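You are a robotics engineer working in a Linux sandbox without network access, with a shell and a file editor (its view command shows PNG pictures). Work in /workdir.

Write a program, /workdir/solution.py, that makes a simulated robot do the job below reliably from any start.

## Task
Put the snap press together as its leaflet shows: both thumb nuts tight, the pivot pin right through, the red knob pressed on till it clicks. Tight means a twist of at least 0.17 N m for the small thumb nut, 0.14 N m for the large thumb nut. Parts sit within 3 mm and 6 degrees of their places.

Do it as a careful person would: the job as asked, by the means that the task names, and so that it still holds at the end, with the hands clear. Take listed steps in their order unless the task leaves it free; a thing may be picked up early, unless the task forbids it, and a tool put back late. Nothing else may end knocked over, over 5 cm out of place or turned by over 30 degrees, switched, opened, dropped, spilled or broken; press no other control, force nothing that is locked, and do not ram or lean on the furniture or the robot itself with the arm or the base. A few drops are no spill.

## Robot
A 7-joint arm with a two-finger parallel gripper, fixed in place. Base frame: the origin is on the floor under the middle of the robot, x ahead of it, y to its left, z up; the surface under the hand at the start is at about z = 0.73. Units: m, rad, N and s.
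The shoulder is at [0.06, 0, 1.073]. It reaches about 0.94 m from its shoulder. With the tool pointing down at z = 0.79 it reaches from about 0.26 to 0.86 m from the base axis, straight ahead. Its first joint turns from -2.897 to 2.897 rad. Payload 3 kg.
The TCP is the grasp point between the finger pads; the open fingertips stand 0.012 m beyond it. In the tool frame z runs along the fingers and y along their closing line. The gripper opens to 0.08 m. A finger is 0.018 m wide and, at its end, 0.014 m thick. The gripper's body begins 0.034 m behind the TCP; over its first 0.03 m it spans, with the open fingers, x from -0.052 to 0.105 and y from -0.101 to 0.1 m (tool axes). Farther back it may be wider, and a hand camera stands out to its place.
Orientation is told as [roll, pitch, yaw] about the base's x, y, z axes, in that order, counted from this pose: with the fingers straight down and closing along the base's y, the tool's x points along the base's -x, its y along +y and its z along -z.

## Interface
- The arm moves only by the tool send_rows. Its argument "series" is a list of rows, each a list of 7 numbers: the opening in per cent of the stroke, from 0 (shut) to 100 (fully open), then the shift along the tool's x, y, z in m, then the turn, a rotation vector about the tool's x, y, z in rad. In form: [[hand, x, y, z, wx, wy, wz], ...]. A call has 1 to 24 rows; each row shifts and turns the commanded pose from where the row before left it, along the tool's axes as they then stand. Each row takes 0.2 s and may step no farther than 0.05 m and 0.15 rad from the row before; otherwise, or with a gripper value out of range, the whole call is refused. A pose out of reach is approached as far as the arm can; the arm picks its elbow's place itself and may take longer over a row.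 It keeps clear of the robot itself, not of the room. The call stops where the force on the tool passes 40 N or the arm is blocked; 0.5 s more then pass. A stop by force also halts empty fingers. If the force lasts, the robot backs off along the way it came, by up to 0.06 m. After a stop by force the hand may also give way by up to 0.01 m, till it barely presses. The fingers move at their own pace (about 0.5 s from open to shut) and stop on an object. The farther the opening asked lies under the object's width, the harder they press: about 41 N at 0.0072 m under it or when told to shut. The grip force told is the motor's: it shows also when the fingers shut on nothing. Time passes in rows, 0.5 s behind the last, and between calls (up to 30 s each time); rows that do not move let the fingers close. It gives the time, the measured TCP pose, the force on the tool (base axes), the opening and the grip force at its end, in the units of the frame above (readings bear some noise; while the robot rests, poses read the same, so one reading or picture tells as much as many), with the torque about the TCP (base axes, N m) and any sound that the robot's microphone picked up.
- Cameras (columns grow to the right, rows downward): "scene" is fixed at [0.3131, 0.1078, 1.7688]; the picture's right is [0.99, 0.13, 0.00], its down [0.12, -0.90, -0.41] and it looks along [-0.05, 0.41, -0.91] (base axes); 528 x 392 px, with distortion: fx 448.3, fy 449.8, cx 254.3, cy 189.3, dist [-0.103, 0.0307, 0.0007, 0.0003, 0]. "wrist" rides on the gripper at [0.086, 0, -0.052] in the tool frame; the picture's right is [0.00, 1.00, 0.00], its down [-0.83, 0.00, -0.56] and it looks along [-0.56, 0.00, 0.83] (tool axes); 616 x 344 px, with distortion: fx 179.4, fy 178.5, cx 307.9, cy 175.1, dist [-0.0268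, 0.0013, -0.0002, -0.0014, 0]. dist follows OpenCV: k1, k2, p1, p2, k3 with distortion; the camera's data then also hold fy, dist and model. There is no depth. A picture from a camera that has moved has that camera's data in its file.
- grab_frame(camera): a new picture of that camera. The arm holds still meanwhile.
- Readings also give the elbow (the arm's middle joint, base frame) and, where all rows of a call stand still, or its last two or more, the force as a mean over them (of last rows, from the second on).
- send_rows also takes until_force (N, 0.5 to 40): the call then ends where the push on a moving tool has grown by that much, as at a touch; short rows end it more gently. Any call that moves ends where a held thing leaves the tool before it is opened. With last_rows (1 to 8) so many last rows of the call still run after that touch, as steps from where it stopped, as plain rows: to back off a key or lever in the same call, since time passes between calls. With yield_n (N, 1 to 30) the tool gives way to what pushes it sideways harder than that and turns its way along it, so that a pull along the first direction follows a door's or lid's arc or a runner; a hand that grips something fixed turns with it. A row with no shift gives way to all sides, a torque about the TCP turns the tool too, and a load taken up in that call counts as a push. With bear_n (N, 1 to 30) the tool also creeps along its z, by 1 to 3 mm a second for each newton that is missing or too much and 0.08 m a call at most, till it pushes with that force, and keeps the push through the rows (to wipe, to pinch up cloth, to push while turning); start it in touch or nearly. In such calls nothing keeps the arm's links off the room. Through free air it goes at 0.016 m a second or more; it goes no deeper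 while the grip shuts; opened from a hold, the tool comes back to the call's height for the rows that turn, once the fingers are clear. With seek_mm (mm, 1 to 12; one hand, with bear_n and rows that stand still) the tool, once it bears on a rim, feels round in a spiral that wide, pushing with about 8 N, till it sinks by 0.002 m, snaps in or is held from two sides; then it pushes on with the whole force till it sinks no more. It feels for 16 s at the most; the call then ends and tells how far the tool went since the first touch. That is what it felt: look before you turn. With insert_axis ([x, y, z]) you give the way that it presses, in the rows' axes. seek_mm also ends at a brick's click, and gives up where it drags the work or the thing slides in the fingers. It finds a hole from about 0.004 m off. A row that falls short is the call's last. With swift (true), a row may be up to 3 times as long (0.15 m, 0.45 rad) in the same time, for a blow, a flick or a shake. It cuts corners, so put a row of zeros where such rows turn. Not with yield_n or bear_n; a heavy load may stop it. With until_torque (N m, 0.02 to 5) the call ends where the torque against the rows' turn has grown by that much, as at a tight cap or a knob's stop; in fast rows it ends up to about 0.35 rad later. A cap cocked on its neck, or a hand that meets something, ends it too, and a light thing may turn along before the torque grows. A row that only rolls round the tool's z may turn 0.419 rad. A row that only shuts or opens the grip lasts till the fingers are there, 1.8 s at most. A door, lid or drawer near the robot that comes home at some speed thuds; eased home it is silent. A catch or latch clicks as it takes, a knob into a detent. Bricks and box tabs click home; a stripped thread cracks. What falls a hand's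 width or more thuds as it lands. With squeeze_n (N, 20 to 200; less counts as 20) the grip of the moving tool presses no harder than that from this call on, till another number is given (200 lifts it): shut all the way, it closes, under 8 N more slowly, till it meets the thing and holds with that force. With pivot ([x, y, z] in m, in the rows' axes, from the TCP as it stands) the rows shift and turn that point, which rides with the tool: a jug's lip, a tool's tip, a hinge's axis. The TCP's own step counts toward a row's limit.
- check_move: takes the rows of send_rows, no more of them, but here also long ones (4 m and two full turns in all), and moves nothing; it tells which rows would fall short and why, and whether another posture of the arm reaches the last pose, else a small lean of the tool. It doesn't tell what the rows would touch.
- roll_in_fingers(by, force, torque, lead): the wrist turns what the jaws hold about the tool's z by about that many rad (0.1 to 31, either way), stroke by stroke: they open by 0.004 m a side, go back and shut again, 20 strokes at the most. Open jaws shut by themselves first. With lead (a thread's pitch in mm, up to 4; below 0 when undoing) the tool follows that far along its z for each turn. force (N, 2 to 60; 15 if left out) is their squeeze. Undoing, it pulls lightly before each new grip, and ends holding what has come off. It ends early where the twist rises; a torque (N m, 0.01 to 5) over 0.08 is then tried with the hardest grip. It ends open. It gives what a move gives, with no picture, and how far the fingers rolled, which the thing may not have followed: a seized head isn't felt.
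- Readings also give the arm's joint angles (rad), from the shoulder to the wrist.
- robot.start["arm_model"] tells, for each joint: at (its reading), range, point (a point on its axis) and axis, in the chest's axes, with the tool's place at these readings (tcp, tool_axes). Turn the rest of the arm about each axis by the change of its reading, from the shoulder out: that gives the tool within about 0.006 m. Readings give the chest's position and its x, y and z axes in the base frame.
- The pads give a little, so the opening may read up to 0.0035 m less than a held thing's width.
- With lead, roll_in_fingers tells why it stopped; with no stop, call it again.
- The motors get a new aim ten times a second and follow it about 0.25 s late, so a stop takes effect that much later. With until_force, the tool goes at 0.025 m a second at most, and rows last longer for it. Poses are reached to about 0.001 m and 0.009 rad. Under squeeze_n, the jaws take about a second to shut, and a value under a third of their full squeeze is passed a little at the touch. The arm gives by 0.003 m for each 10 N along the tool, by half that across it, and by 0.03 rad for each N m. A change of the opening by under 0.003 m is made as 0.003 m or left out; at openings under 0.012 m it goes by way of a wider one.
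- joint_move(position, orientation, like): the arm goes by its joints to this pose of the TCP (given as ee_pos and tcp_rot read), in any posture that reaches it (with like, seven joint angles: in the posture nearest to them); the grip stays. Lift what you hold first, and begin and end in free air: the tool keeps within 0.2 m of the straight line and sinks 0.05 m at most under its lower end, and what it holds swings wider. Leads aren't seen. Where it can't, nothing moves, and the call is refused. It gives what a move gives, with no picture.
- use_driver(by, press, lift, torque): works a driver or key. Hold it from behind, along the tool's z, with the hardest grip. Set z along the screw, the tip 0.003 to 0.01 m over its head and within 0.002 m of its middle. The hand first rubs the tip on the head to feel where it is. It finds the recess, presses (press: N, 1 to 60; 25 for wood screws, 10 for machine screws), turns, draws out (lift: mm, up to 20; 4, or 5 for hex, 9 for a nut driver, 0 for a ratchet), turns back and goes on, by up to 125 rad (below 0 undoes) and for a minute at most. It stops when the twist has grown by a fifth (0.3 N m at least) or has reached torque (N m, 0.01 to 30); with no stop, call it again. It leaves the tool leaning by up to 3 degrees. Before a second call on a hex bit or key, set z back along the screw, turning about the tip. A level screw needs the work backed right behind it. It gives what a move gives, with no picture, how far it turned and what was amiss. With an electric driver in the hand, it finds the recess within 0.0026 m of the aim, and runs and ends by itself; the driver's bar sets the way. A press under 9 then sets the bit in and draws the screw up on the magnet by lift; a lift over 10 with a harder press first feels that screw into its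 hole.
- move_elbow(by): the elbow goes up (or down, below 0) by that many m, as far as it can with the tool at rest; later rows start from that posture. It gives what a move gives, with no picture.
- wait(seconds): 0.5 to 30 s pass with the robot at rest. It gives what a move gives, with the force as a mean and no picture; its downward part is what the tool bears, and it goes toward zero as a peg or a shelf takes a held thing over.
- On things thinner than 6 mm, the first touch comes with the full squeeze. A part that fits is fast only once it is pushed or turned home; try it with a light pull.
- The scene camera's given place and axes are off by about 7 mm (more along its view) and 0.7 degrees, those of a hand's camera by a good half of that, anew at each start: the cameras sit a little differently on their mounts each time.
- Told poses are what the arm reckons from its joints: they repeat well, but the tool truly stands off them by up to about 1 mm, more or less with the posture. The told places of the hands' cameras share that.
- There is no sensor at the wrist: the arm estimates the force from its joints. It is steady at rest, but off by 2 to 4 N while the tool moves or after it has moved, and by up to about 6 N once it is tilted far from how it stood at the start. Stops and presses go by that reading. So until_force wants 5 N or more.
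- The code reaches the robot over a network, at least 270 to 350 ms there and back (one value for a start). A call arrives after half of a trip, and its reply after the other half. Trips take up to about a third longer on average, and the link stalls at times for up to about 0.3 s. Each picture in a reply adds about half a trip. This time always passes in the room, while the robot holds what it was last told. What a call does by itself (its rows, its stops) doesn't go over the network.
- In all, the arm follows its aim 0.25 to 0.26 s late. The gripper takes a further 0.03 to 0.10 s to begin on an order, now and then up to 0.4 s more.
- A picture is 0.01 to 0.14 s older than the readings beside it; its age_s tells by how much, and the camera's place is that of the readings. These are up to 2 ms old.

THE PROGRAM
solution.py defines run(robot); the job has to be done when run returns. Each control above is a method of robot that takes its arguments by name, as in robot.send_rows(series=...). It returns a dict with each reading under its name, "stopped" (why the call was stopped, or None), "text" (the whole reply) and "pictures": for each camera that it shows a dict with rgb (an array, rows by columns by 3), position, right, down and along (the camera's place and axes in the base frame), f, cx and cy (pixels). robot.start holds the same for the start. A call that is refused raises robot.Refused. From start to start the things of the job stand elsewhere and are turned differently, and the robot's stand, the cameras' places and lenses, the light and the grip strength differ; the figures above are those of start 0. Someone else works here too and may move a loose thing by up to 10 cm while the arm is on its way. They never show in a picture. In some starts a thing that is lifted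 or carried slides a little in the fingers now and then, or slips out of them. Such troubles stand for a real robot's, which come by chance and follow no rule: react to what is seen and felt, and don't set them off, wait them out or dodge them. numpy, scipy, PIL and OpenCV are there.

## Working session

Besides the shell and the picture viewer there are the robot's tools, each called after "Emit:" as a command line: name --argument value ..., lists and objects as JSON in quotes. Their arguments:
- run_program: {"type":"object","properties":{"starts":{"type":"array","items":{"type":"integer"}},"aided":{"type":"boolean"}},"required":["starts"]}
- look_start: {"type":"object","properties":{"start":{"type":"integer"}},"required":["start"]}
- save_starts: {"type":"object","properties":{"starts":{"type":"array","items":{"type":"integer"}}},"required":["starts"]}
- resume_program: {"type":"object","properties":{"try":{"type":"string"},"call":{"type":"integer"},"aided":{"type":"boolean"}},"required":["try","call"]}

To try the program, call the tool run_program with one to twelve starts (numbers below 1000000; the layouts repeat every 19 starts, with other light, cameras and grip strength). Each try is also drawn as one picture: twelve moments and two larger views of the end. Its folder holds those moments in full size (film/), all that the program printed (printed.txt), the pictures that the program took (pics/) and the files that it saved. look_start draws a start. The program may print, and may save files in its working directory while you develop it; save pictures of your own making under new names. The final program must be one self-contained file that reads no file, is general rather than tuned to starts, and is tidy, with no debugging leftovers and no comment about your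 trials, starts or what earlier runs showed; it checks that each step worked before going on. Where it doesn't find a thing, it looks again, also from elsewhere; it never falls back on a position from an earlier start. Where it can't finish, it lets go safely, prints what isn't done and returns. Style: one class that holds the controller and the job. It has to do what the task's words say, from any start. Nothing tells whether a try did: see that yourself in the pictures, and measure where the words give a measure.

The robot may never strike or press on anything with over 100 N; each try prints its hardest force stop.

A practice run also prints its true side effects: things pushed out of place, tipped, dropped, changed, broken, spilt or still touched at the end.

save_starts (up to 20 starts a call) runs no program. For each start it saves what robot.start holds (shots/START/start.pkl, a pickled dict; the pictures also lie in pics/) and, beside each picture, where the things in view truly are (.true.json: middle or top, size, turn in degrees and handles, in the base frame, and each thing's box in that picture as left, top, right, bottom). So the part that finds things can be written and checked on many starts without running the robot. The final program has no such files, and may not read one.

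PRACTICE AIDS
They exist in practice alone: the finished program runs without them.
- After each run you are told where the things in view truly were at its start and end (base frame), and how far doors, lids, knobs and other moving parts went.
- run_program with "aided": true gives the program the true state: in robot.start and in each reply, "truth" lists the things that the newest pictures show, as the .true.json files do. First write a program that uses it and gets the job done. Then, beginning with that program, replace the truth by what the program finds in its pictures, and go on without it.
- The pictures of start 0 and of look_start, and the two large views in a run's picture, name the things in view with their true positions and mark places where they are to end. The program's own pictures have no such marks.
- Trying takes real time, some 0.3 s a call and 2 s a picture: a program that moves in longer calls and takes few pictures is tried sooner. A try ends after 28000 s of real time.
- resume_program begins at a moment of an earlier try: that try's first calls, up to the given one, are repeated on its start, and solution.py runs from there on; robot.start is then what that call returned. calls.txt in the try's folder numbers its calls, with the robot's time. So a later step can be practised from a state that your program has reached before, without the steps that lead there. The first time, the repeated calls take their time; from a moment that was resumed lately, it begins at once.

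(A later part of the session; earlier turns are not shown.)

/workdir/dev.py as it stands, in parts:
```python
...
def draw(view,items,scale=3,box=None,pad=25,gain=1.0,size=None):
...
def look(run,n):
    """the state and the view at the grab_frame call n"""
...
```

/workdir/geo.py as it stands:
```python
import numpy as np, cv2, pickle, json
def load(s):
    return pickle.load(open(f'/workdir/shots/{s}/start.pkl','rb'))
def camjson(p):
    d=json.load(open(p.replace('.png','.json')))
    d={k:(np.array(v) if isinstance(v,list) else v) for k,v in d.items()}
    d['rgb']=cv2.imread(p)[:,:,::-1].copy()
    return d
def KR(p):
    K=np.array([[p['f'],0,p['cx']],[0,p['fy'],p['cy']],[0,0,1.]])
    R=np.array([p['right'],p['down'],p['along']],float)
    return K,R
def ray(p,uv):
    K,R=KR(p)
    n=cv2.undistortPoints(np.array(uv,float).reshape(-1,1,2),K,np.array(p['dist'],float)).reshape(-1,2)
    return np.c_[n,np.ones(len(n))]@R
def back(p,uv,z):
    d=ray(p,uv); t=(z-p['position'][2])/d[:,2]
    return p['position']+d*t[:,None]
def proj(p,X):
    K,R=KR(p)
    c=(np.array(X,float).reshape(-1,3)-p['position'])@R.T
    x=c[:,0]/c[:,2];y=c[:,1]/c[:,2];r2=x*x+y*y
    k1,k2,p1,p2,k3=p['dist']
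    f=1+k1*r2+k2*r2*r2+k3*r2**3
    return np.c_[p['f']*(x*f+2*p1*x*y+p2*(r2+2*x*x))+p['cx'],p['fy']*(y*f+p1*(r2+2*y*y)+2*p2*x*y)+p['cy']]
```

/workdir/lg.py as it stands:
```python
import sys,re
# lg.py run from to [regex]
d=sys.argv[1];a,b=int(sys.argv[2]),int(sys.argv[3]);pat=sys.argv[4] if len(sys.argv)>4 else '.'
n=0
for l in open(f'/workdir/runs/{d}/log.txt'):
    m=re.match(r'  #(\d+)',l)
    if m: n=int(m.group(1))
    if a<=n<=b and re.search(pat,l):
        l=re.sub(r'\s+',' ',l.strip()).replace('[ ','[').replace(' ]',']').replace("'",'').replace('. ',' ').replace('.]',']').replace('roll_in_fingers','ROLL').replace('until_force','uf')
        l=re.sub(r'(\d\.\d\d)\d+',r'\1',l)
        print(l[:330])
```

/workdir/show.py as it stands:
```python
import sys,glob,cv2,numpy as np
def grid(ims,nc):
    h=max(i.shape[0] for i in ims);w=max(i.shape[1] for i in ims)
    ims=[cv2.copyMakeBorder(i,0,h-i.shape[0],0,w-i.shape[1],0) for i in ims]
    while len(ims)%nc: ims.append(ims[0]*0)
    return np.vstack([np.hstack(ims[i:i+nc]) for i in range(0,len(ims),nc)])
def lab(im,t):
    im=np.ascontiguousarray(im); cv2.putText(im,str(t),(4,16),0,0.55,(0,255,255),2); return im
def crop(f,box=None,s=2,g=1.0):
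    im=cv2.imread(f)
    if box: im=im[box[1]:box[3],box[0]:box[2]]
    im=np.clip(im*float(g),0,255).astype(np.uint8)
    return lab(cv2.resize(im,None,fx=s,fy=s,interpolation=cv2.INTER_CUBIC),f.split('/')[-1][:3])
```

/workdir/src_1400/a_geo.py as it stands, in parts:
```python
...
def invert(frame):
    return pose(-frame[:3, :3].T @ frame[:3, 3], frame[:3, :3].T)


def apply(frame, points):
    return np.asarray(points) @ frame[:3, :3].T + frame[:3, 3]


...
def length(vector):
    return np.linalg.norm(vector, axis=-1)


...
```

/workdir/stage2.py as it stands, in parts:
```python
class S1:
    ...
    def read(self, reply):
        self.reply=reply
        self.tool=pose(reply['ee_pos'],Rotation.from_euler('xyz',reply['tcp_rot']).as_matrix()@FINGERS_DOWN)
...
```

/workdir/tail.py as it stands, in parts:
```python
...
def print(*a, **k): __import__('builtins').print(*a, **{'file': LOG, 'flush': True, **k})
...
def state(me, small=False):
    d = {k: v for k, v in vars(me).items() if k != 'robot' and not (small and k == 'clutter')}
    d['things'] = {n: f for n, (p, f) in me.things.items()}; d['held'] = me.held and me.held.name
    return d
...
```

```bash
cd /workdir && sed -i "s/odd = \[l for l in r\['text'\].split('\\\\n') if l.split(':')\[0\] not in (/odd = [l for l in r['text'].split('\\\\n') if l.split(':')[0] not in ('stops so far', 'hardest press of base, trunk or arm so far', /" tail.py && grep -c "'stops so far'" tail.py; sed -i "s/print(l\[:330\])/print(re.sub(r'\\\\(the readings are.*|; the commanded pose.*|stops so far.*|hardest press of.*','',l)[:210])/" lg.py; grep -E 'passed its limit' runs/024*/log.txt | grep ':  #' | sed -E 's/ +/ /g; s/\(the readings.*//; s/runs.024_//;s/the force on the tool passed its limit//' ; grep -c seek_mm runs/024*/log.txt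 | tr '\n' ' '; python3 lg.py 024_start35 42 54 'search|rummage'; python3 lg.py 024_start35 420 470 '==|plan|parking|!!' | head -20; cat > t23.py <<'E'
exec(open('dev.py').read())
r='024_start30';st=state(r,119);I=invert(st.things['base'][1])
for n,(p,F) in st.things.items():
    q=apply(I@F,p.middle)*1000
    if length(q[:2]-[-118,-115])<160: print(n,q)
ims=[]
for rr,n in (('024_start30',119),('024_start38',553),('024_start35',429)):
    me,v=look(rr,n);ims.append(cv2.resize(draw(v,[],box=(100,0,516,344),scale=1,gain=1.2),None,fx=1,fy=1))
cv2.imwrite('v/a.png',grid(ims,3))
E
python3 t23.py
```

```text
1
start30/log.txt: #120 t254 13 p=[-118.56 -115.78 29.87] F=[ 2.3 -1.9 0.4] Tz=-0.04 w=79.8/0 stopped in row 13:  at 40 N 
start30/log.txt: #124 t264 12 p=[ -96.86 -129.15 29.87] F=[ 0.3 -3.1 2.5] Tz=0.05 w=79.8/0 stopped in row 12:  at 40 N 
start31/log.txt: #185 t403 24 p=[-0.88 56.51 51.88] F=[-1. 1.6 -0.2] Tz=-0.13 w=34.8/0 stopped in row 10:  at 40 N 
start32/log.txt: #143 t319 24 p=[-1.84 56.05 52.19] F=[-0.3 0.8 0.3] Tz=0.05 w=34.7/0 stopped in row 18:  at 40 N 
start34/log.txt: #164 t410 24 p=[-0.16 55.11 53.28] F=[-1.7 -6.1 2. ] Tz=0.09 w=23.5/20 stopped in row 9:  at 40 N 
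start35/log.txt: #41 t100 3 p=[-198.38 -190.49 21.05] F=[ 1. -1.1 1.1] Tz=-0.21 w=44.1/0 stopped in row 1:  at 40 N 
start37/log.txt: #149 t351 24 p=[-0.25 56.21 53.57] F=[ 1.1 -0.8 1.6] Tz=0.15 w=23.8/18 stopped in row 8:  at 40 N 
start38/log.txt: #178 t413 24 p=[-0.58 55.75 54.95] F=[ 0.1 -6.4 5.5] Tz=-0.08 w=23.5/18 stopped in row 11:  at 40 N 
runs/024_start29/log.txt:3 runs/024_start30/log.txt:0 runs/024_start31/log.txt:0 runs/024_start32/log.txt:1 runs/024_start33/log.txt:0 runs/024_start34/log.txt:0 runs/024_start35/log.txt:1 runs/024_start36/log.txt:1 runs/024_start37/log.txt:1 runs/024_start38/log.txt:2 search die holder 2.71 [-198.37 -190.6 0.02][-0 0.1 45] 0.3s
rummage die holder 2.37 [-198.15 -190.63 18.44][171.7 -52.5 -2.9] 10.6s
== fit press lever state 422
plan press lever: cost 50.01 w14 hold [58 0 17] goal [-59.73 -0.2 146.9][0 1.7 -0.2] lean 2 heading -270 (0.1s)
parking press lever: cost 50.09 w14 hold [57.33 0 17.63] goal [-273 -126.94 -0.22][-0.1 0 -45] lean 5 heading -315 (2.1s)
plan press lever pivot pin: cost 50.01 w14 hold [58 0 17] goal [-59.73 -0.2 146.9][0 1.7 -0.2] lean 2 heading -270 (0.1s)
parking press lever pivot pin: cost 50.09 w14 hold [57.33 0 17.63] goal [-273 -126.94 -0.22][-0.1 0 -45] lean 5 heading -315 (2.2s)
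parking press lever: cost 50.09 w14 hold [57.33 0 17.63] goal [-273 -126.94 -0.22][-0.1 0 -45] lean 5 heading -315 (2.1s)
== fetch press lever state 422
!! fetch press lever the press lever is not gripped as meant
!! fit press lever the press lever is not gripped as meant
!! work the press lever is not gripped as meant
== recover state 430
== find press lever state 432
== fit press lever state 442
plan press lever: cost 50.36 w14 hold [60.26 -0 18.43] goal [-59.73 -0.2 146.9][0 1.7 -0.2] lean 17 heading -90 (0.1s)
parking press lever: cost 50.43 w14 hold [60.26 -0 18.43] goal [-167 -233.07 -0.21][0 0.1 135] lean 15 heading -315 (1.5s)
plan press lever pivot pin: cost 50.36 w14 hold [60.26 -0 18.43] goal [-59.73 -0.2 146.9][0 1.7 -0.2] lean 17 heading -90 (0.1s)
parking press lever pivot pin: cost 50.43 w14 hold [60.26 -0 18.43] goal [-167 -233.07 -0.21][0 0.1 135] lean 15 heading -315 (1.5s)
parking press lever: cost 50.43 w14 hold [60.26 -0 18.43] goal [-167 -233.07 -0.21][0 0.1 135] lean 15 heading -315 (1.5s)
== fetch press lever state 442
== find press lever state 459
base [-50.    15.    61.65]
large thumb nut [ -10.4  -112.53    8.45]
small thumb nut [-83.2  -80.65   8.55]
```

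View /workdir/v/a.png

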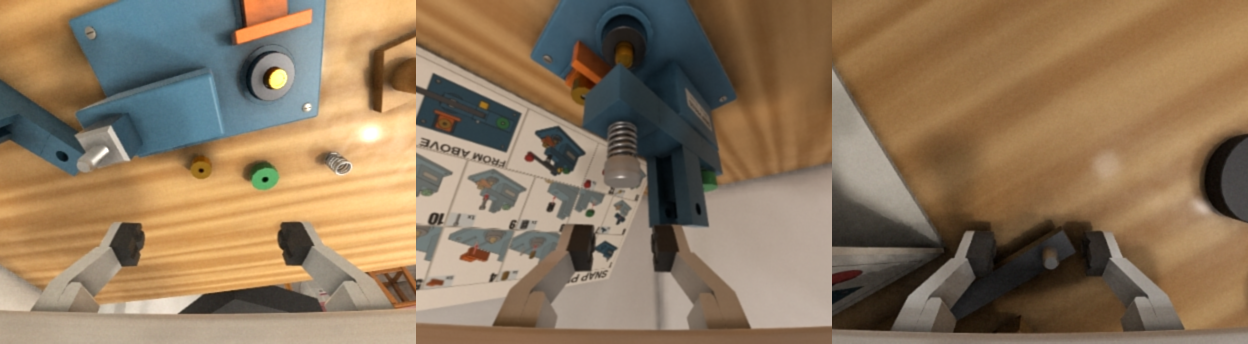

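```bash
cd /workdir && wc -l src/*.py && cat src/e_job.py | head -520
```

```text
  165 src/a_geo.py
  141 src/b_parts.py
  417 src/c_see.py
  198 src/d_plan.py
  648 src/e_job.py
 1569 total


# ---------------------------------------------------------------- the job

BENCH = 0.73
PARKING = 2.5
SETBACKS = 20
TOO_FAR = 'out of reach'
YAWS = np.radians(np.arange(0, 360, 30))
NUT_HEIGHT = 0.018
SNUG, TIGHT = 0.26, 0.38
IN_STAND = 0.02
OVERTRAVEL = 0.006
COLUMN_TOP = -0.072, 0, 0.08
PLATE_TOP = -0.05, 0.015, 0.014
WORK_AREA = -0.05, -0.05, 0
BEHIND_PIN = 0, 0, -0.0265
WALLS = np.array([(1, 0, 0, 0.56), (0, -1, 0, 0.37)])
SURVEY = ((0.22, -0.2, 0.22, 0, 0.2), (-0.04, -0.2, 0.22, 0, 0.2), (-0.3, -0.2, 0.22, 0, 0.2),
          (-0.06, 0, 0.17, -1.3, 0), (-0.04, 0, 0.17, 0, 0), (-0.06, 0, 0.17, 1.57, 0),
          (-0.3, -0.08, 0.24, 2.9, -0.4), (-0.04, -0.08, 0.24, 2.9, -0.4), (0.22, -0.08, 0.24, 2.8, -0.4))


class PressBuilder:
    """Finds the parts with the cameras and fits them one by one. A setback is a RuntimeError."""

    def __init__(self, robot):
        self.robot = robot
        self.clicked = False
        self.take_in(robot.start)
        self.mount = invert(self.tool) @ make_view(robot.start['pictures']['wrist']).camera
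        self.command, self.opening = self.tool, STROKE
        self.ground = BENCH
        self.things, self.hints = {}, {}
        self.fitted, self.fastened, self.shunned, self.strayed = [BASE.name], [], [], set()
        self.clutter = np.zeros((0, 3))
        self.held = self.held_width = self.in_hand = self.origin = None

    # ------------------------------------------------------------ what is where

    def place_of(self, part):
        return self.things[part.name][1]

    def note(self, part, frame):
        self.things[part.name] = part, frame

    def lose(self, part, near, why):
        """Forgets where the part is, but for a hint, and gives the setback."""
        self.things.pop(part.name, None)
        self.hints[part.name] = near
        self.strayed.add(part.name)
        if part.name in self.fitted:
            self.fitted.remove(part.name)
        return RuntimeError(f'the {part.name} {why}')

    def others(self, *parts):
        return [(other, frame) for other, frame in self.things.values() if all(other is not part for part in parts)]

    def seat_of(self, part):
        return (self.place_of(part.on) if part.on.name in self.fitted else self.seat_of(part.on)) @ part.seat

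    def loose(self):
        return [part for part in LEAFLET_ORDER if part.name in self.things and part.name not in self.fitted]

    def is_due(self, part):
        return part is LEAFLET_ORDER[len(self.fitted) - 1]

    def is_seated(self, part):
        offset = invert(self.seat_of(part)) @ self.place_of(part)
        askew = 1 - offset[2, 2] if part.round else 3 - np.trace(offset[:3, :3])
        return self.is_due(part) and length(offset[:3, 3]) < part.slack and askew < 0.005

    def obstacles(self, *without):
        return np.vstack([self.clutter] + [apply(frame, part.skin) for part, frame in self.others(*without)])

    def room(self, obstacles):
        relief = make_relief(obstacles, self.ground, MARGINS)
        return SimpleNamespace(walls=(WALLS @ invert(self.place_of(BASE))).T, shunned=self.shunned, **vars(relief))

    # ------------------------------------------------------------ moving

    def take_in(self, reply):
        self.tool = pose(reply['ee_pos'], Rotation.from_euler('xyz', reply['tcp_rot']).as_matrix() @ FINGERS_DOWN)
        self.width, self.force = reply['width'], np.array(reply['contact_force'])
        self.clicked |= any(line.startswith('heard') and 'snap' in line for line in reply.get('text', '').splitlines())
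        return reply

    def follow(self, poses, openings=None, **options):
        """Takes the tool through the poses; tells why it stopped on the way, if it did."""
        hands = 100 * np.array(openings or [self.opening] * len(poses)) / STROKE
        for first in range(0, len(poses), 24):
            path = [self.command] + poses[first:first + 24]
            steps = [invert(before) @ after for before, after in zip(path, path[1:])]
            rows = [np.r_[hand, step[:3, 3], turn_of(step)].round(9).tolist() for hand, step in zip(hands[first:], steps)]
            reply = self.take_in(self.robot.send_rows(series=rows, **options))
            stopped = reply['stopped'] or (TOO_FAR if TOO_FAR in reply['text'] else None)
            self.command = self.tool if stopped or 'bear_n' in options else path[-1]
            self.check_hold()
            if stopped:
                return stopped
        return None

    def check_hold(self):
        if self.held and self.width < self.held_width - 0.003:
            part, self.held = self.held, None
            raise self.lose(part, apply(self.tool @ self.in_hand, part.middle), 'slipped out of the fingers')

    def set_fingers(self, opening):
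        self.opening = min(opening, STROKE)
        self.follow([self.command] * 3)

    def sail(self, poses):
        """Takes the tool through poses in free air; if it meets something, it backs off the way it came."""
        way = [self.command] + poses
        stopped = self.follow(poses)
        if stopped:
            self.shunned.append(poses[-1])
            reached = np.argmin([length((tool - self.tool)[:3].ravel() * np.tile([1, 1, 1, 5], 3)) for tool in way])
            self.follow(between(self.command, way[max(reached - 3, 0)], 0.015))
            raise RuntimeError(f'the way is blocked: {stopped}')

    def glide(self, target):
        self.sail(between(self.command, target, 0.015))

    def safe_heights(self, poses):
        """For each of these poses, the height of the tool at which the arm and its load clear all that is near."""
        poses = np.array(poses)
        clouds = arm_clouds(poses, max(self.width, self.opening))
        if self.held:
            load = apply(self.in_hand, thinned(self.held.skin, 0.006))
            clouds = np.hstack([clouds, [apply(tool, load) for tool in poses]])
        relief = make_relief(np.vstack([self.obstacles(), self.ground * UP]), self.ground + 0.015, (0.006, 0.018))
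        return poses[:, 2, 3] - headroom(clouds, relief)[1] + 0.02

    def travel(self, target):
        """Goes to the target in one low arch over all that stands on the way."""
        way = [self.command] + between(self.command, target, 0.02)
        heights = np.maximum(self.safe_heights(way), [tool[2, 3] for tool in way])
        heights = np.minimum(np.maximum.accumulate(heights), np.maximum.accumulate(heights[::-1])[::-1])
        heights = (heights - 0.025 * abs(np.subtract.outer(*[range(len(way))] * 2))).max(1)
        arch = [shifted(tool, UP * (height - tool[2, 3])) for tool, height in zip(way, heights)]
        self.sail(between(self.command, arch[0], 0.025) + arch + arch[-1:] + between(arch[-1], target, 0.025))

    def advance(self, target, step, force, beyond=0.0):
        """Goes straight to the target, and so far beyond, till something is touched; gives the way left to it."""
        way = unit(target[:3, 3] - self.command[:3, 3])
        if self.follow(between(self.command, shifted(target, beyond * way), step), until_force=force) == TOO_FAR:
            raise RuntimeError(f'the way is blocked: {TOO_FAR}')
        return (target[:3, 3] - self.tool[:3, 3]) @ way

    def nudge(self, by, step=0.015):
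        self.follow(between(self.command, shifted(self.command, by), step))

    # ------------------------------------------------------------ looking

    def look(self):
        """A picture from the hand at rest; the reading also corrects the reckoned command."""
        self.take_in(self.robot.wait(seconds=0.5))
        self.check_hold()
        miss = invert(self.command) @ self.tool
        self.command = self.command @ pose(miss[:3, 3] / 2, turn_of(miss) / 2)
        view = make_view(self.robot.grab_frame(camera='wrist')['pictures']['wrist'])
        view.tool, view.camera, view.blockers = self.tool, self.tool @ self.mount, hand_shapes(self.tool, self.width)
        return view

    def look_from(self, tool):
        """A picture from this pose, or from as near to it as the hand can come."""
        self.opening = STROKE
        with suppress(RuntimeError):
            self.travel(shifted(tool, UP * max(0, self.safe_heights([tool])[0] - tool[2, 3])))
        return self.look()

    def look_over(self, press):
        heading = turn_of(press)[2] + np.pi / 2
        return [self.look_from(tool_pose(apply(press, (x, y, z)), heading + turn, -lean * press[:3, 0]))
                for x, y, z, turn, lean in SURVEY]

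    def look_round(self, spot):
        """Close pictures of a spot from three sides, from within reach and clear of the walls."""
        for wall in WALLS @ invert(self.place_of(BASE)):
            spot = spot + wall[:3] * max(0.18 - wall[:3] @ spot - wall[3], 0)
        offset = (spot - SHOULDER) * [1, 1, 0]
        above = np.append(SHOULDER[:2], self.ground + 0.14) + unit(offset) * np.clip(length(offset), 0.36, 0.72)
        return [self.look_from(tool_pose(above, np.arctan2(above[1], above[0]) + turn)) for turn in (-1.1, 0.9, 2.9)]

    def find_base(self):
        """The rough pose of the base, from the scene camera or else from the hand's camera."""
        scene = make_view(self.robot.grab_frame(camera='scene')['pictures']['scene'])
        merit, frame = search([scene], BASE, [], [(np.array([0.4, 0, BENCH]), 0.85)])
        for bearing in (0, 0.5, 1, -0.5, -1):
            if merit < LIKELY:
                ahead = flat(0, 0, BENCH, bearing)
                view = self.look_from(tool_pose(apply(ahead, (0.48, 0, 0.3)), bearing, -0.2 * ahead[:3, 1]))
                merit, frame = search([view], BASE, [], [(apply(ahead, (0.65, 0, 0)), 0.3)])
        if merit < LIKELY:
            raise RuntimeError('the base of the press is not in sight')
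        return frame

    def feel_height(self, press):
        """Touches the top of the column with the fingertips; gives how much higher it is than it looked."""
        touch = tool_pose(apply(press, COLUMN_TOP) + FINGERTIP * UP, turn_of(press)[2] + np.pi)
        self.opening = 0.012
        self.travel(shifted(touch, 0.07 * UP))
        self.advance(shifted(touch, 0.006 * UP), 0.005, 7)
        higher = self.advance(touch, 0.0007, 6, 0.008)
        self.nudge(0.07 * UP)
        return higher if abs(higher) < 0.006 else 0.0

    def measure_base(self, views, guess):
        """Fits the base, at the guess's height, and the camera's mount together; gives both and the support."""
        guess = flat(*guess[:3, 3], turn_of(guess)[2])

        def place(values):
            return guess @ pose(values[:3], values[3:6]), [view.tool @ self.mount @ pose(values[6:9], values[9:]) for view in views]

        values, support = fit_edges(views, BASE, place, [0.01, 0.01, 1e-5, 0.003, 0.003, 0.05] + [0.004] * 3 + [0.01] * 3,
                                    reaches=(16, 12, 9, 6, 4, 3, 2, 1.5, 1.5))
        return place(values)[0], self.mount @ pose(values[6:9], values[9:]), support

    def survey(self):
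        """Measures the base and the camera's mount, then looks for all the rest."""
        guess = self.find_base()
        views = self.look_over(guess)
        _, other = search(views, BASE, [], [(np.append(apply(guess, BASE.middle)[:2], BENCH), 0.2)])
        press, _, support = max((self.measure_base(views, shifted(frame, UP * (BENCH - frame[2, 3])))
                                 for frame in (guess, other) if frame is not None), key=lambda fit: fit[2])
        if support < 0.55:
            raise RuntimeError('the base of the press is not where it seemed to be')
        press, self.mount, _ = self.measure_base(views, shifted(press, UP * self.feel_height(press)))
        self.ground = press[2, 3] - 0.0005
        self.note(BASE, press)
        self.note(LEAFLET, max((fit_pose(views, LEAFLET, press @ flat(along, 0, 0), UNSURE, self.others(), (12, 8, 5, 3, 2))
                                for along in np.arange(-0.06, 0.17, 0.03)), key=itemgetter(1))[0])
        for part in SEARCH_ORDER:
            self.spot(part, views, apply(press, WORK_AREA), 0.46, PROBABLE, SURE)
        self.clutter = strange_things(views, self.others(), np.append(apply(press, WORK_AREA)[:2], self.ground))
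        self.explain_clutter()

    def explain_clutter(self):
        known = np.vstack([apply(frame, part.skin[::5]) for part, frame in self.others()])
        self.clutter = self.clutter[cKDTree(known[:, :2]).query(self.clutter[:, :2])[0] > 0.02]

    def spot(self, part, views, centre, span, needed, enough=np.inf):
        """Searches the views for the part round the centre and on the press; a doubtful find is only a hint."""
        centre, known = np.append(centre[:2], self.ground), self.others(part, part is PIN and STAND)
        areas = [(centre, span), (apply(self.place_of(BASE), PLATE_TOP), 0.1)]
        if part is PIN:
            areas.append((centre + IN_STAND * UP, span))
        merit, frame = search(views, part, known, areas, enough)
        if merit < enough:
            seats = [shifted(seat, seat[:3, :3] @ part.out * part.entry * share)
                     for seat in [self.seat_of(part)] for share in (0, 0.5) if self.is_due(part)]
            merit, frame = max((merit, frame), rummage(views, part, known, centre, min(span, 0.3), seats), key=first)
        if merit >= needed:
            self.note(part, frame)
            if part is PIN and at_rest(part, frame, self.ground + IN_STAND) and abs(frame[2, 2]) < 0.1:
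                self.note(STAND, flat(*frame[:2, 3], self.ground, np.arctan2(-frame[0, 2], frame[1, 2])))
        elif merit > 0:
            self.hints[part.name] = apply(frame, part.middle)

    def review(self, views, centre):
        """Forgets the loose parts near the centre that the views show to be gone."""
        for part in self.loose():
            frame, known = self.place_of(part), self.others(part)
            if length(frame[:3, 3] - centre) < 0.2 and colour_fit(views, [clues(view, part, known) for view in views], part, frame) < -0.1:
                self.lose(part, apply(frame, part.middle), 'has been moved')

    def find(self, part):
        """Looks for a missing part: from close by where there is a hint of it, and all over the bench."""
        views = []
        for close, needed in (True, PROBABLE), (False, PROBABLE), (True, LIKELY):
            centre = self.hints.pop(part.name, None) if close else apply(self.place_of(BASE), WORK_AREA)
            if centre is not None:
                views += self.look_round(centre) if close else self.look_over(self.place_of(BASE))
                self.review(views, centre)
                self.spot(part, views, centre, 0.2 if close else 0.6, needed)
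            if part.name in self.things:
                self.explain_clutter()
                return
        raise RuntimeError(f'the {part.name} is not in sight')

    def track(self, part, views):
        """Corrects the pose of a loose part from close by."""
        frame, known = self.place_of(part), self.others(part)
        frame, support = fit_pose(views, part, frame, STANDING if frame[2, 2] > 0.998 else STILL, known, (4, 3, 2, 1.5, 1.5))
        if support + colour_fit(views[-1:], [clues(views[-1], part, known)], part, frame) < 0.6:
            raise self.lose(part, apply(frame, part.middle), 'is not where it was')
        self.note(part, frame)
        return frame

    def register(self, view):
        """Shifts the view's camera till the base fits; gives the arm's error at this posture."""
        camera, press, known = view.camera, self.place_of(BASE), self.others(BASE)
        if self.held:
            known.append((self.held, self.tool @ self.in_hand))
        return -fit_edges([view], BASE, lambda by: (press, [shifted(camera, by)]), (0.001, 0.001, 0.0004), known, (3, 2, 1.5))[0]

    def measure_hold(self, view):
        """Measures how the held part sits in the fingers, where it may have slid down."""
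        slides = np.outer((-2.5, 0, 2.5, 5, 7.5, 10), -self.tool[2, :3])
        frame, _ = refit(view, self.held, self.tool @ self.in_hand, GRIPPED, slides, self.others(), self.tool[:3, :3])
        self.in_hand = invert(self.tool) @ frame

    def aim(self, part, spin):
        """Measures the held part and its seat in one picture; gives the pose of the tool with the part there."""
        view = self.look()
        self.measure_hold(view)
        error, frame = self.register(view), self.place_of(part.on)
        if part.on is not BASE:
            known = self.others(part.on) + [(part, self.tool @ self.in_hand)]
            frame, _ = fit_pose([view], part.on, frame, part.on.play, known, (4, 3, 2, 1.5, 1.5), frame[:3, :3])
        return shifted(frame @ part.seat @ spin @ invert(self.in_hand), error + part.hover * UP)

    def inspect(self, part):
        """Checks that the part is on its seat; gives how far out it stands, and the arm's error."""
        view, seat, known = self.look(), self.seat_of(part), self.others(part)
        error = self.register(view)
        if part.round:
            seat = seat @ flat(0, 0, 0, turn_of(invert(seat) @ self.place_of(part))[2])
        frame, support = refit(view, part, seat, part.play, np.outer((0, 2.5, 5, 7.5, 10), part.out), known, seat[:3, :3])
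        if support + colour_fit([view], [clues(view, part, known)], part, frame) < 0.8:
            raise self.lose(part, seat[:3, 3], 'is not on its seat')
        self.note(part, frame)
        return (invert(seat) @ frame)[:3, 3] @ part.out, error

    # ------------------------------------------------------------ handling

    def plan(self, part, *without):
        """The best way to take the part straight to its seat."""
        room = self.room(self.obstacles(part, *without))
        return carry(part, station(part, self.place_of(part), room), station(part, self.seat_of(part), room))

    def free_spot(self, obstacles):
        """The roomiest bare place on the bench in front of the press, well within reach."""
        spots = apply(self.place_of(BASE), box(np.arange(-0.24, 0.3, 0.02), np.arange(-0.32, -0.13, 0.02), [0]))
        spots[:, 2] = self.ground
        space = cKDTree(thinned(obstacles * [1, 1, 0], 0.005)).query(spots * [1, 1, 0])[0]
        return spots[np.argmin(0.3 * abs(length((spots - SHOULDER)[:, :2]) - 0.56) - np.minimum(space, 0.13))]

    def parking(self, part, *without):
        """The best way to set the part down elsewhere; its cost includes the way on, by two more stops at the most."""
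        obstacles = self.obstacles(part, *without)
        room, spot = self.room(obstacles), self.free_spot(obstacles)
        stops = [station(part, resting(part, rest, spot, yaw), room) for rest in part.rests[:3]
                 for yaw in (YAWS[:1] if part.round and abs(rest[2, 2]) > 0.99 else YAWS)]
        end = station(part, self.seat_of(part), room)
        onward = [min(carry(part, stop, end).cost, rolling(part, stop.frame, room).cost,
                      36 - 4 * stop.frame[2, :3] @ end.frame[2, :3]) for stop in stops]
        for _ in range(2):
            onward = [min(cost, PARKING + best_stop(part, stop, stops, onward).cost) for stop, cost in zip(stops, onward)]
        return best_stop(part, station(part, self.place_of(part), room), stops, onward)

    def grasp(self, part, route, leeway=0.004):
        self.opening = route.width + GAP
        self.travel(shifted(self.place_of(part) @ route.hold, 0.04 * UP))
        views = [self.look()]
        grasp = self.track(part, views) @ route.hold
        self.glide(shifted(grasp, 0.025 * UP))
        if self.advance(grasp, 0.004, 7) > 0.0035:
            raise self.lose(part, grasp[:3, 3], 'has something in the way of the fingers')
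        views.append(self.look())
        grasp = self.track(part, views) @ route.hold
        if length(grasp[:3, 3] - self.tool[:3, 3]) > 0.001:
            self.advance(grasp, 0.002, 7)
        off_centre = (invert(self.tool) @ grasp)[:3, 3] * [1, 0, 1]
        self.set_fingers(0)
        if abs(self.width - route.width) > leeway:
            raise self.lose(part, grasp[:3, 3], 'is not gripped as meant')
        self.held, self.held_width, self.in_hand = part, self.width, pose(off_centre) @ invert(route.hold)
        self.origin = self.things.pop(part.name)[1]

    def pick(self, part, route, leeway=0.004):
        self.grasp(part, route, leeway)
        self.nudge(0.03 * UP)

    def let_go(self):
        part, self.held = self.held, None
        self.note(part, self.tool @ self.in_hand)
        self.set_fingers(self.held_width + GAP)
        self.nudge(0.035 * UP)

    def set_down(self, goal):
        """Sets the held part down, by touch."""
        self.travel(shifted(goal @ invert(self.in_hand), 0.03 * UP))
        self.measure_hold(self.look())
        if self.advance(shifted(goal @ invert(self.in_hand), 0.006 * UP), 0.004, 7) < 0.002:
            self.advance(goal @ invert(self.in_hand), 0.001, 6, OVERTRAVEL)
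        self.let_go()

    def park(self, part, route):
        self.pick(part, route)
        self.set_down(on_ground(part, route.goal, self.ground))
        self.note(part, toppled(part, self.place_of(part), self.ground))

    def roll_over(self, part, route):
        self.grasp(part, route)
        self.follow([shifted(frame @ invert(self.in_hand), 0.0005 * UP) for frame in rolling_over(part, self.origin)])
        self.let_go()
        self.note(part, toppled(part, self.place_of(part), self.ground))

    def fetch(self, part):
        """Takes a part that no proper hold can get at into the open, where it has to be looked at anew."""
        frame, obstacles = self.place_of(part), self.obstacles(part)
        rough, room, spot = roughly_held(part, frame), self.room(obstacles), self.free_spot(obstacles)
        stops = [station(rough, resting(part, frame, spot, yaw), room) for yaw in YAWS]
        route = best_stop(rough, station(rough, frame, room), stops, np.zeros(len(stops)), 1)
        if route.cost >= OUT_OF_REACH:
            raise self.lose(part, apply(frame, part.middle), 'lies where the hand cannot get at it')
        self.pick(part, route, route.width - 0.003)
        self.set_down(route.goal)
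        self.lose(part, spot, 'has been fetched')
        self.find(part)

    def make_room(self, part):
        """Sets the part aside if it isn't flat on the bench, or if the parts before it would shut it in."""
        frame, obstacles = self.place_of(part), self.obstacles(part)
        before = [apply(self.seat_of(other), other.skin) for other in LEAFLET_ORDER[:LEAFLET_ORDER.index(part)]]
        now, later = ((part.costs + station(part, frame, self.room(np.vstack([obstacles, *more]))).costs).min()
                      for more in ([], before))
        settled = at_rest(part, frame, self.ground) or part is PIN and at_rest(part, frame, self.ground + IN_STAND)
        if later > now + PARKING or not (settled or self.is_due(part)):
            route = self.parking(part)
            if route.cost < OUT_OF_REACH:
                self.park(part, route)

    def prepare(self, part):
        """The way to the seat, after changing whatever hinders it much: a neighbour's place, or the part's own lie."""
        for _ in range(6):
            route, frame = self.plan(part), self.place_of(part)
            if route.cost < PARKING + 1:
                return route
            roll = rolling(part, frame, self.room(self.obstacles(part)))
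            if roll.cost < min(route.cost, 10):
                self.roll_over(part, roll)
                continue
            ends = np.array([frame[:3, 3], self.seat_of(part)[:3, 3]])
            near = [other for other in self.loose() if other is not part
                    and length(ends - self.place_of(other)[:3, 3]).min() < 0.13 + other.radius]
            options = [(self.parking(part).cost, part)]
            options += [(min(self.plan(part, other).cost, self.parking(part, other).cost + PARKING) + 0.5, other) for other in near]
            cost, other = min(options, key=first)
            if route.cost < min(cost + PARKING, OUT_OF_REACH):
                return route
            aside = self.parking(other)
            if max(cost, aside.cost) < OUT_OF_REACH:
                self.park(other, aside)
            else:
                self.fetch(part)
        raise RuntimeError(f'there is no way to bring the {part.name} to its seat')

    # ------------------------------------------------------------ the steps

    def insert(self, part, route):
        """Brings the held part to its seat, feeling for the way in where it catches."""
        seat = self.seat_of(part)
        spin, out = invert(seat) @ route.goal, seat[:3, :3] @ part.out
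        self.travel(shifted(route.goal @ invert(self.in_hand), out * (part.entry + 0.025) + part.hover * UP))
        for _ in range(3):
            self.glide(shifted(self.aim(part, spin), out * (part.entry + 0.006)))
            home = self.aim(part, spin)
            self.glide(shifted(home, out * (part.entry + 0.003)))
            left = self.advance(home, 0.002, 8, OVERTRAVEL)
            if left > part.slack:
                left = (self.tool - self.aim(part, spin))[:3, 3] @ out
            if left > part.slack:
                self.follow([self.command] * 3, bear_n=12, seek_mm=3, insert_axis=(-out @ self.tool[:3, :3]).tolist())
                left = (self.tool - self.aim(part, spin))[:3, 3] @ out
                left += self.advance(shifted(self.command, -out * MM), 0.002, 10, max(left, 0) + OVERTRAVEL) - MM
            if MM - OVERTRAVEL < left < part.slack:
                return
            self.nudge(out * (part.entry + 0.02 - left), 0.005)
        raise RuntimeError(f'the {part.name} does not go home')

    def press_on(self):
        """Presses the held knob harder and harder till it clicks."""
        start = self.force[2]
        for _ in range(12):
            if self.clicked or self.force[2] - start > 26:
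                break
            self.nudge(-0.002 * UP, 0.001)
        self.follow(between(self.command, self.tool, 0.002))
        if not self.clicked:
            self.nudge((KNOB.entry + 0.01) * UP, 0.005)
            raise RuntimeError(f'the {KNOB.name} does not click')

    def check_ends(self, part):
        """Looks closely which end is up, if a standing part with like ends has been lost; tells whether all is as thought."""
        frame = self.place_of(part)
        if not part.mark or part.name not in self.strayed or abs(frame[2, 2]) < 0.99:
            return True
        upright, peered = frame if frame[2, 2] > 0 else turned_over(part, frame), peered_at(part)
        poses = station(peered, upright, self.room(self.obstacles(part)))
        if poses.costs.min() >= OUT_OF_REACH:
            return True
        self.opening = STROKE
        self.travel(poses.tools[np.argmin(poses.costs + peered.costs)])
        view = self.look()
        upright, support = fit_pose([view], part, upright, STANDING, self.others(part))
        if support < 0.4:
            raise self.lose(part, frame[:3, 3], 'is not where it was')
        self.strayed.remove(part.name)
        self.note(part, upright if top_is_up(view, part, upright) else turned_over(part, upright))
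        return self.place_of(part)[2, 2] * frame[2, 2] > 0

    def fit(self, part):
        self.check_ends(part)
        if not self.is_seated(part) or part is KNOB and not self.clicked:
            route = self.prepare(part)
            self.pick(part, route)
            self.clicked = False
            self.insert(part, route)
            if part is LEVER:
                self.follow([shifted(self.tool, 0.0005 * self.seat_of(part)[:3, 0])])
                self.advance(shifted(self.command, -part.hover * UP), 0.001, 5, 0.001)
            if part is KNOB:
                self.press_on()
            self.let_go()
            if self.inspect(part)[0] > part.slack + 0.002:
                raise self.lose(part, self.seat_of(part)[:3, 3], 'stands out of its seat')
            if not self.check_ends(part):
```

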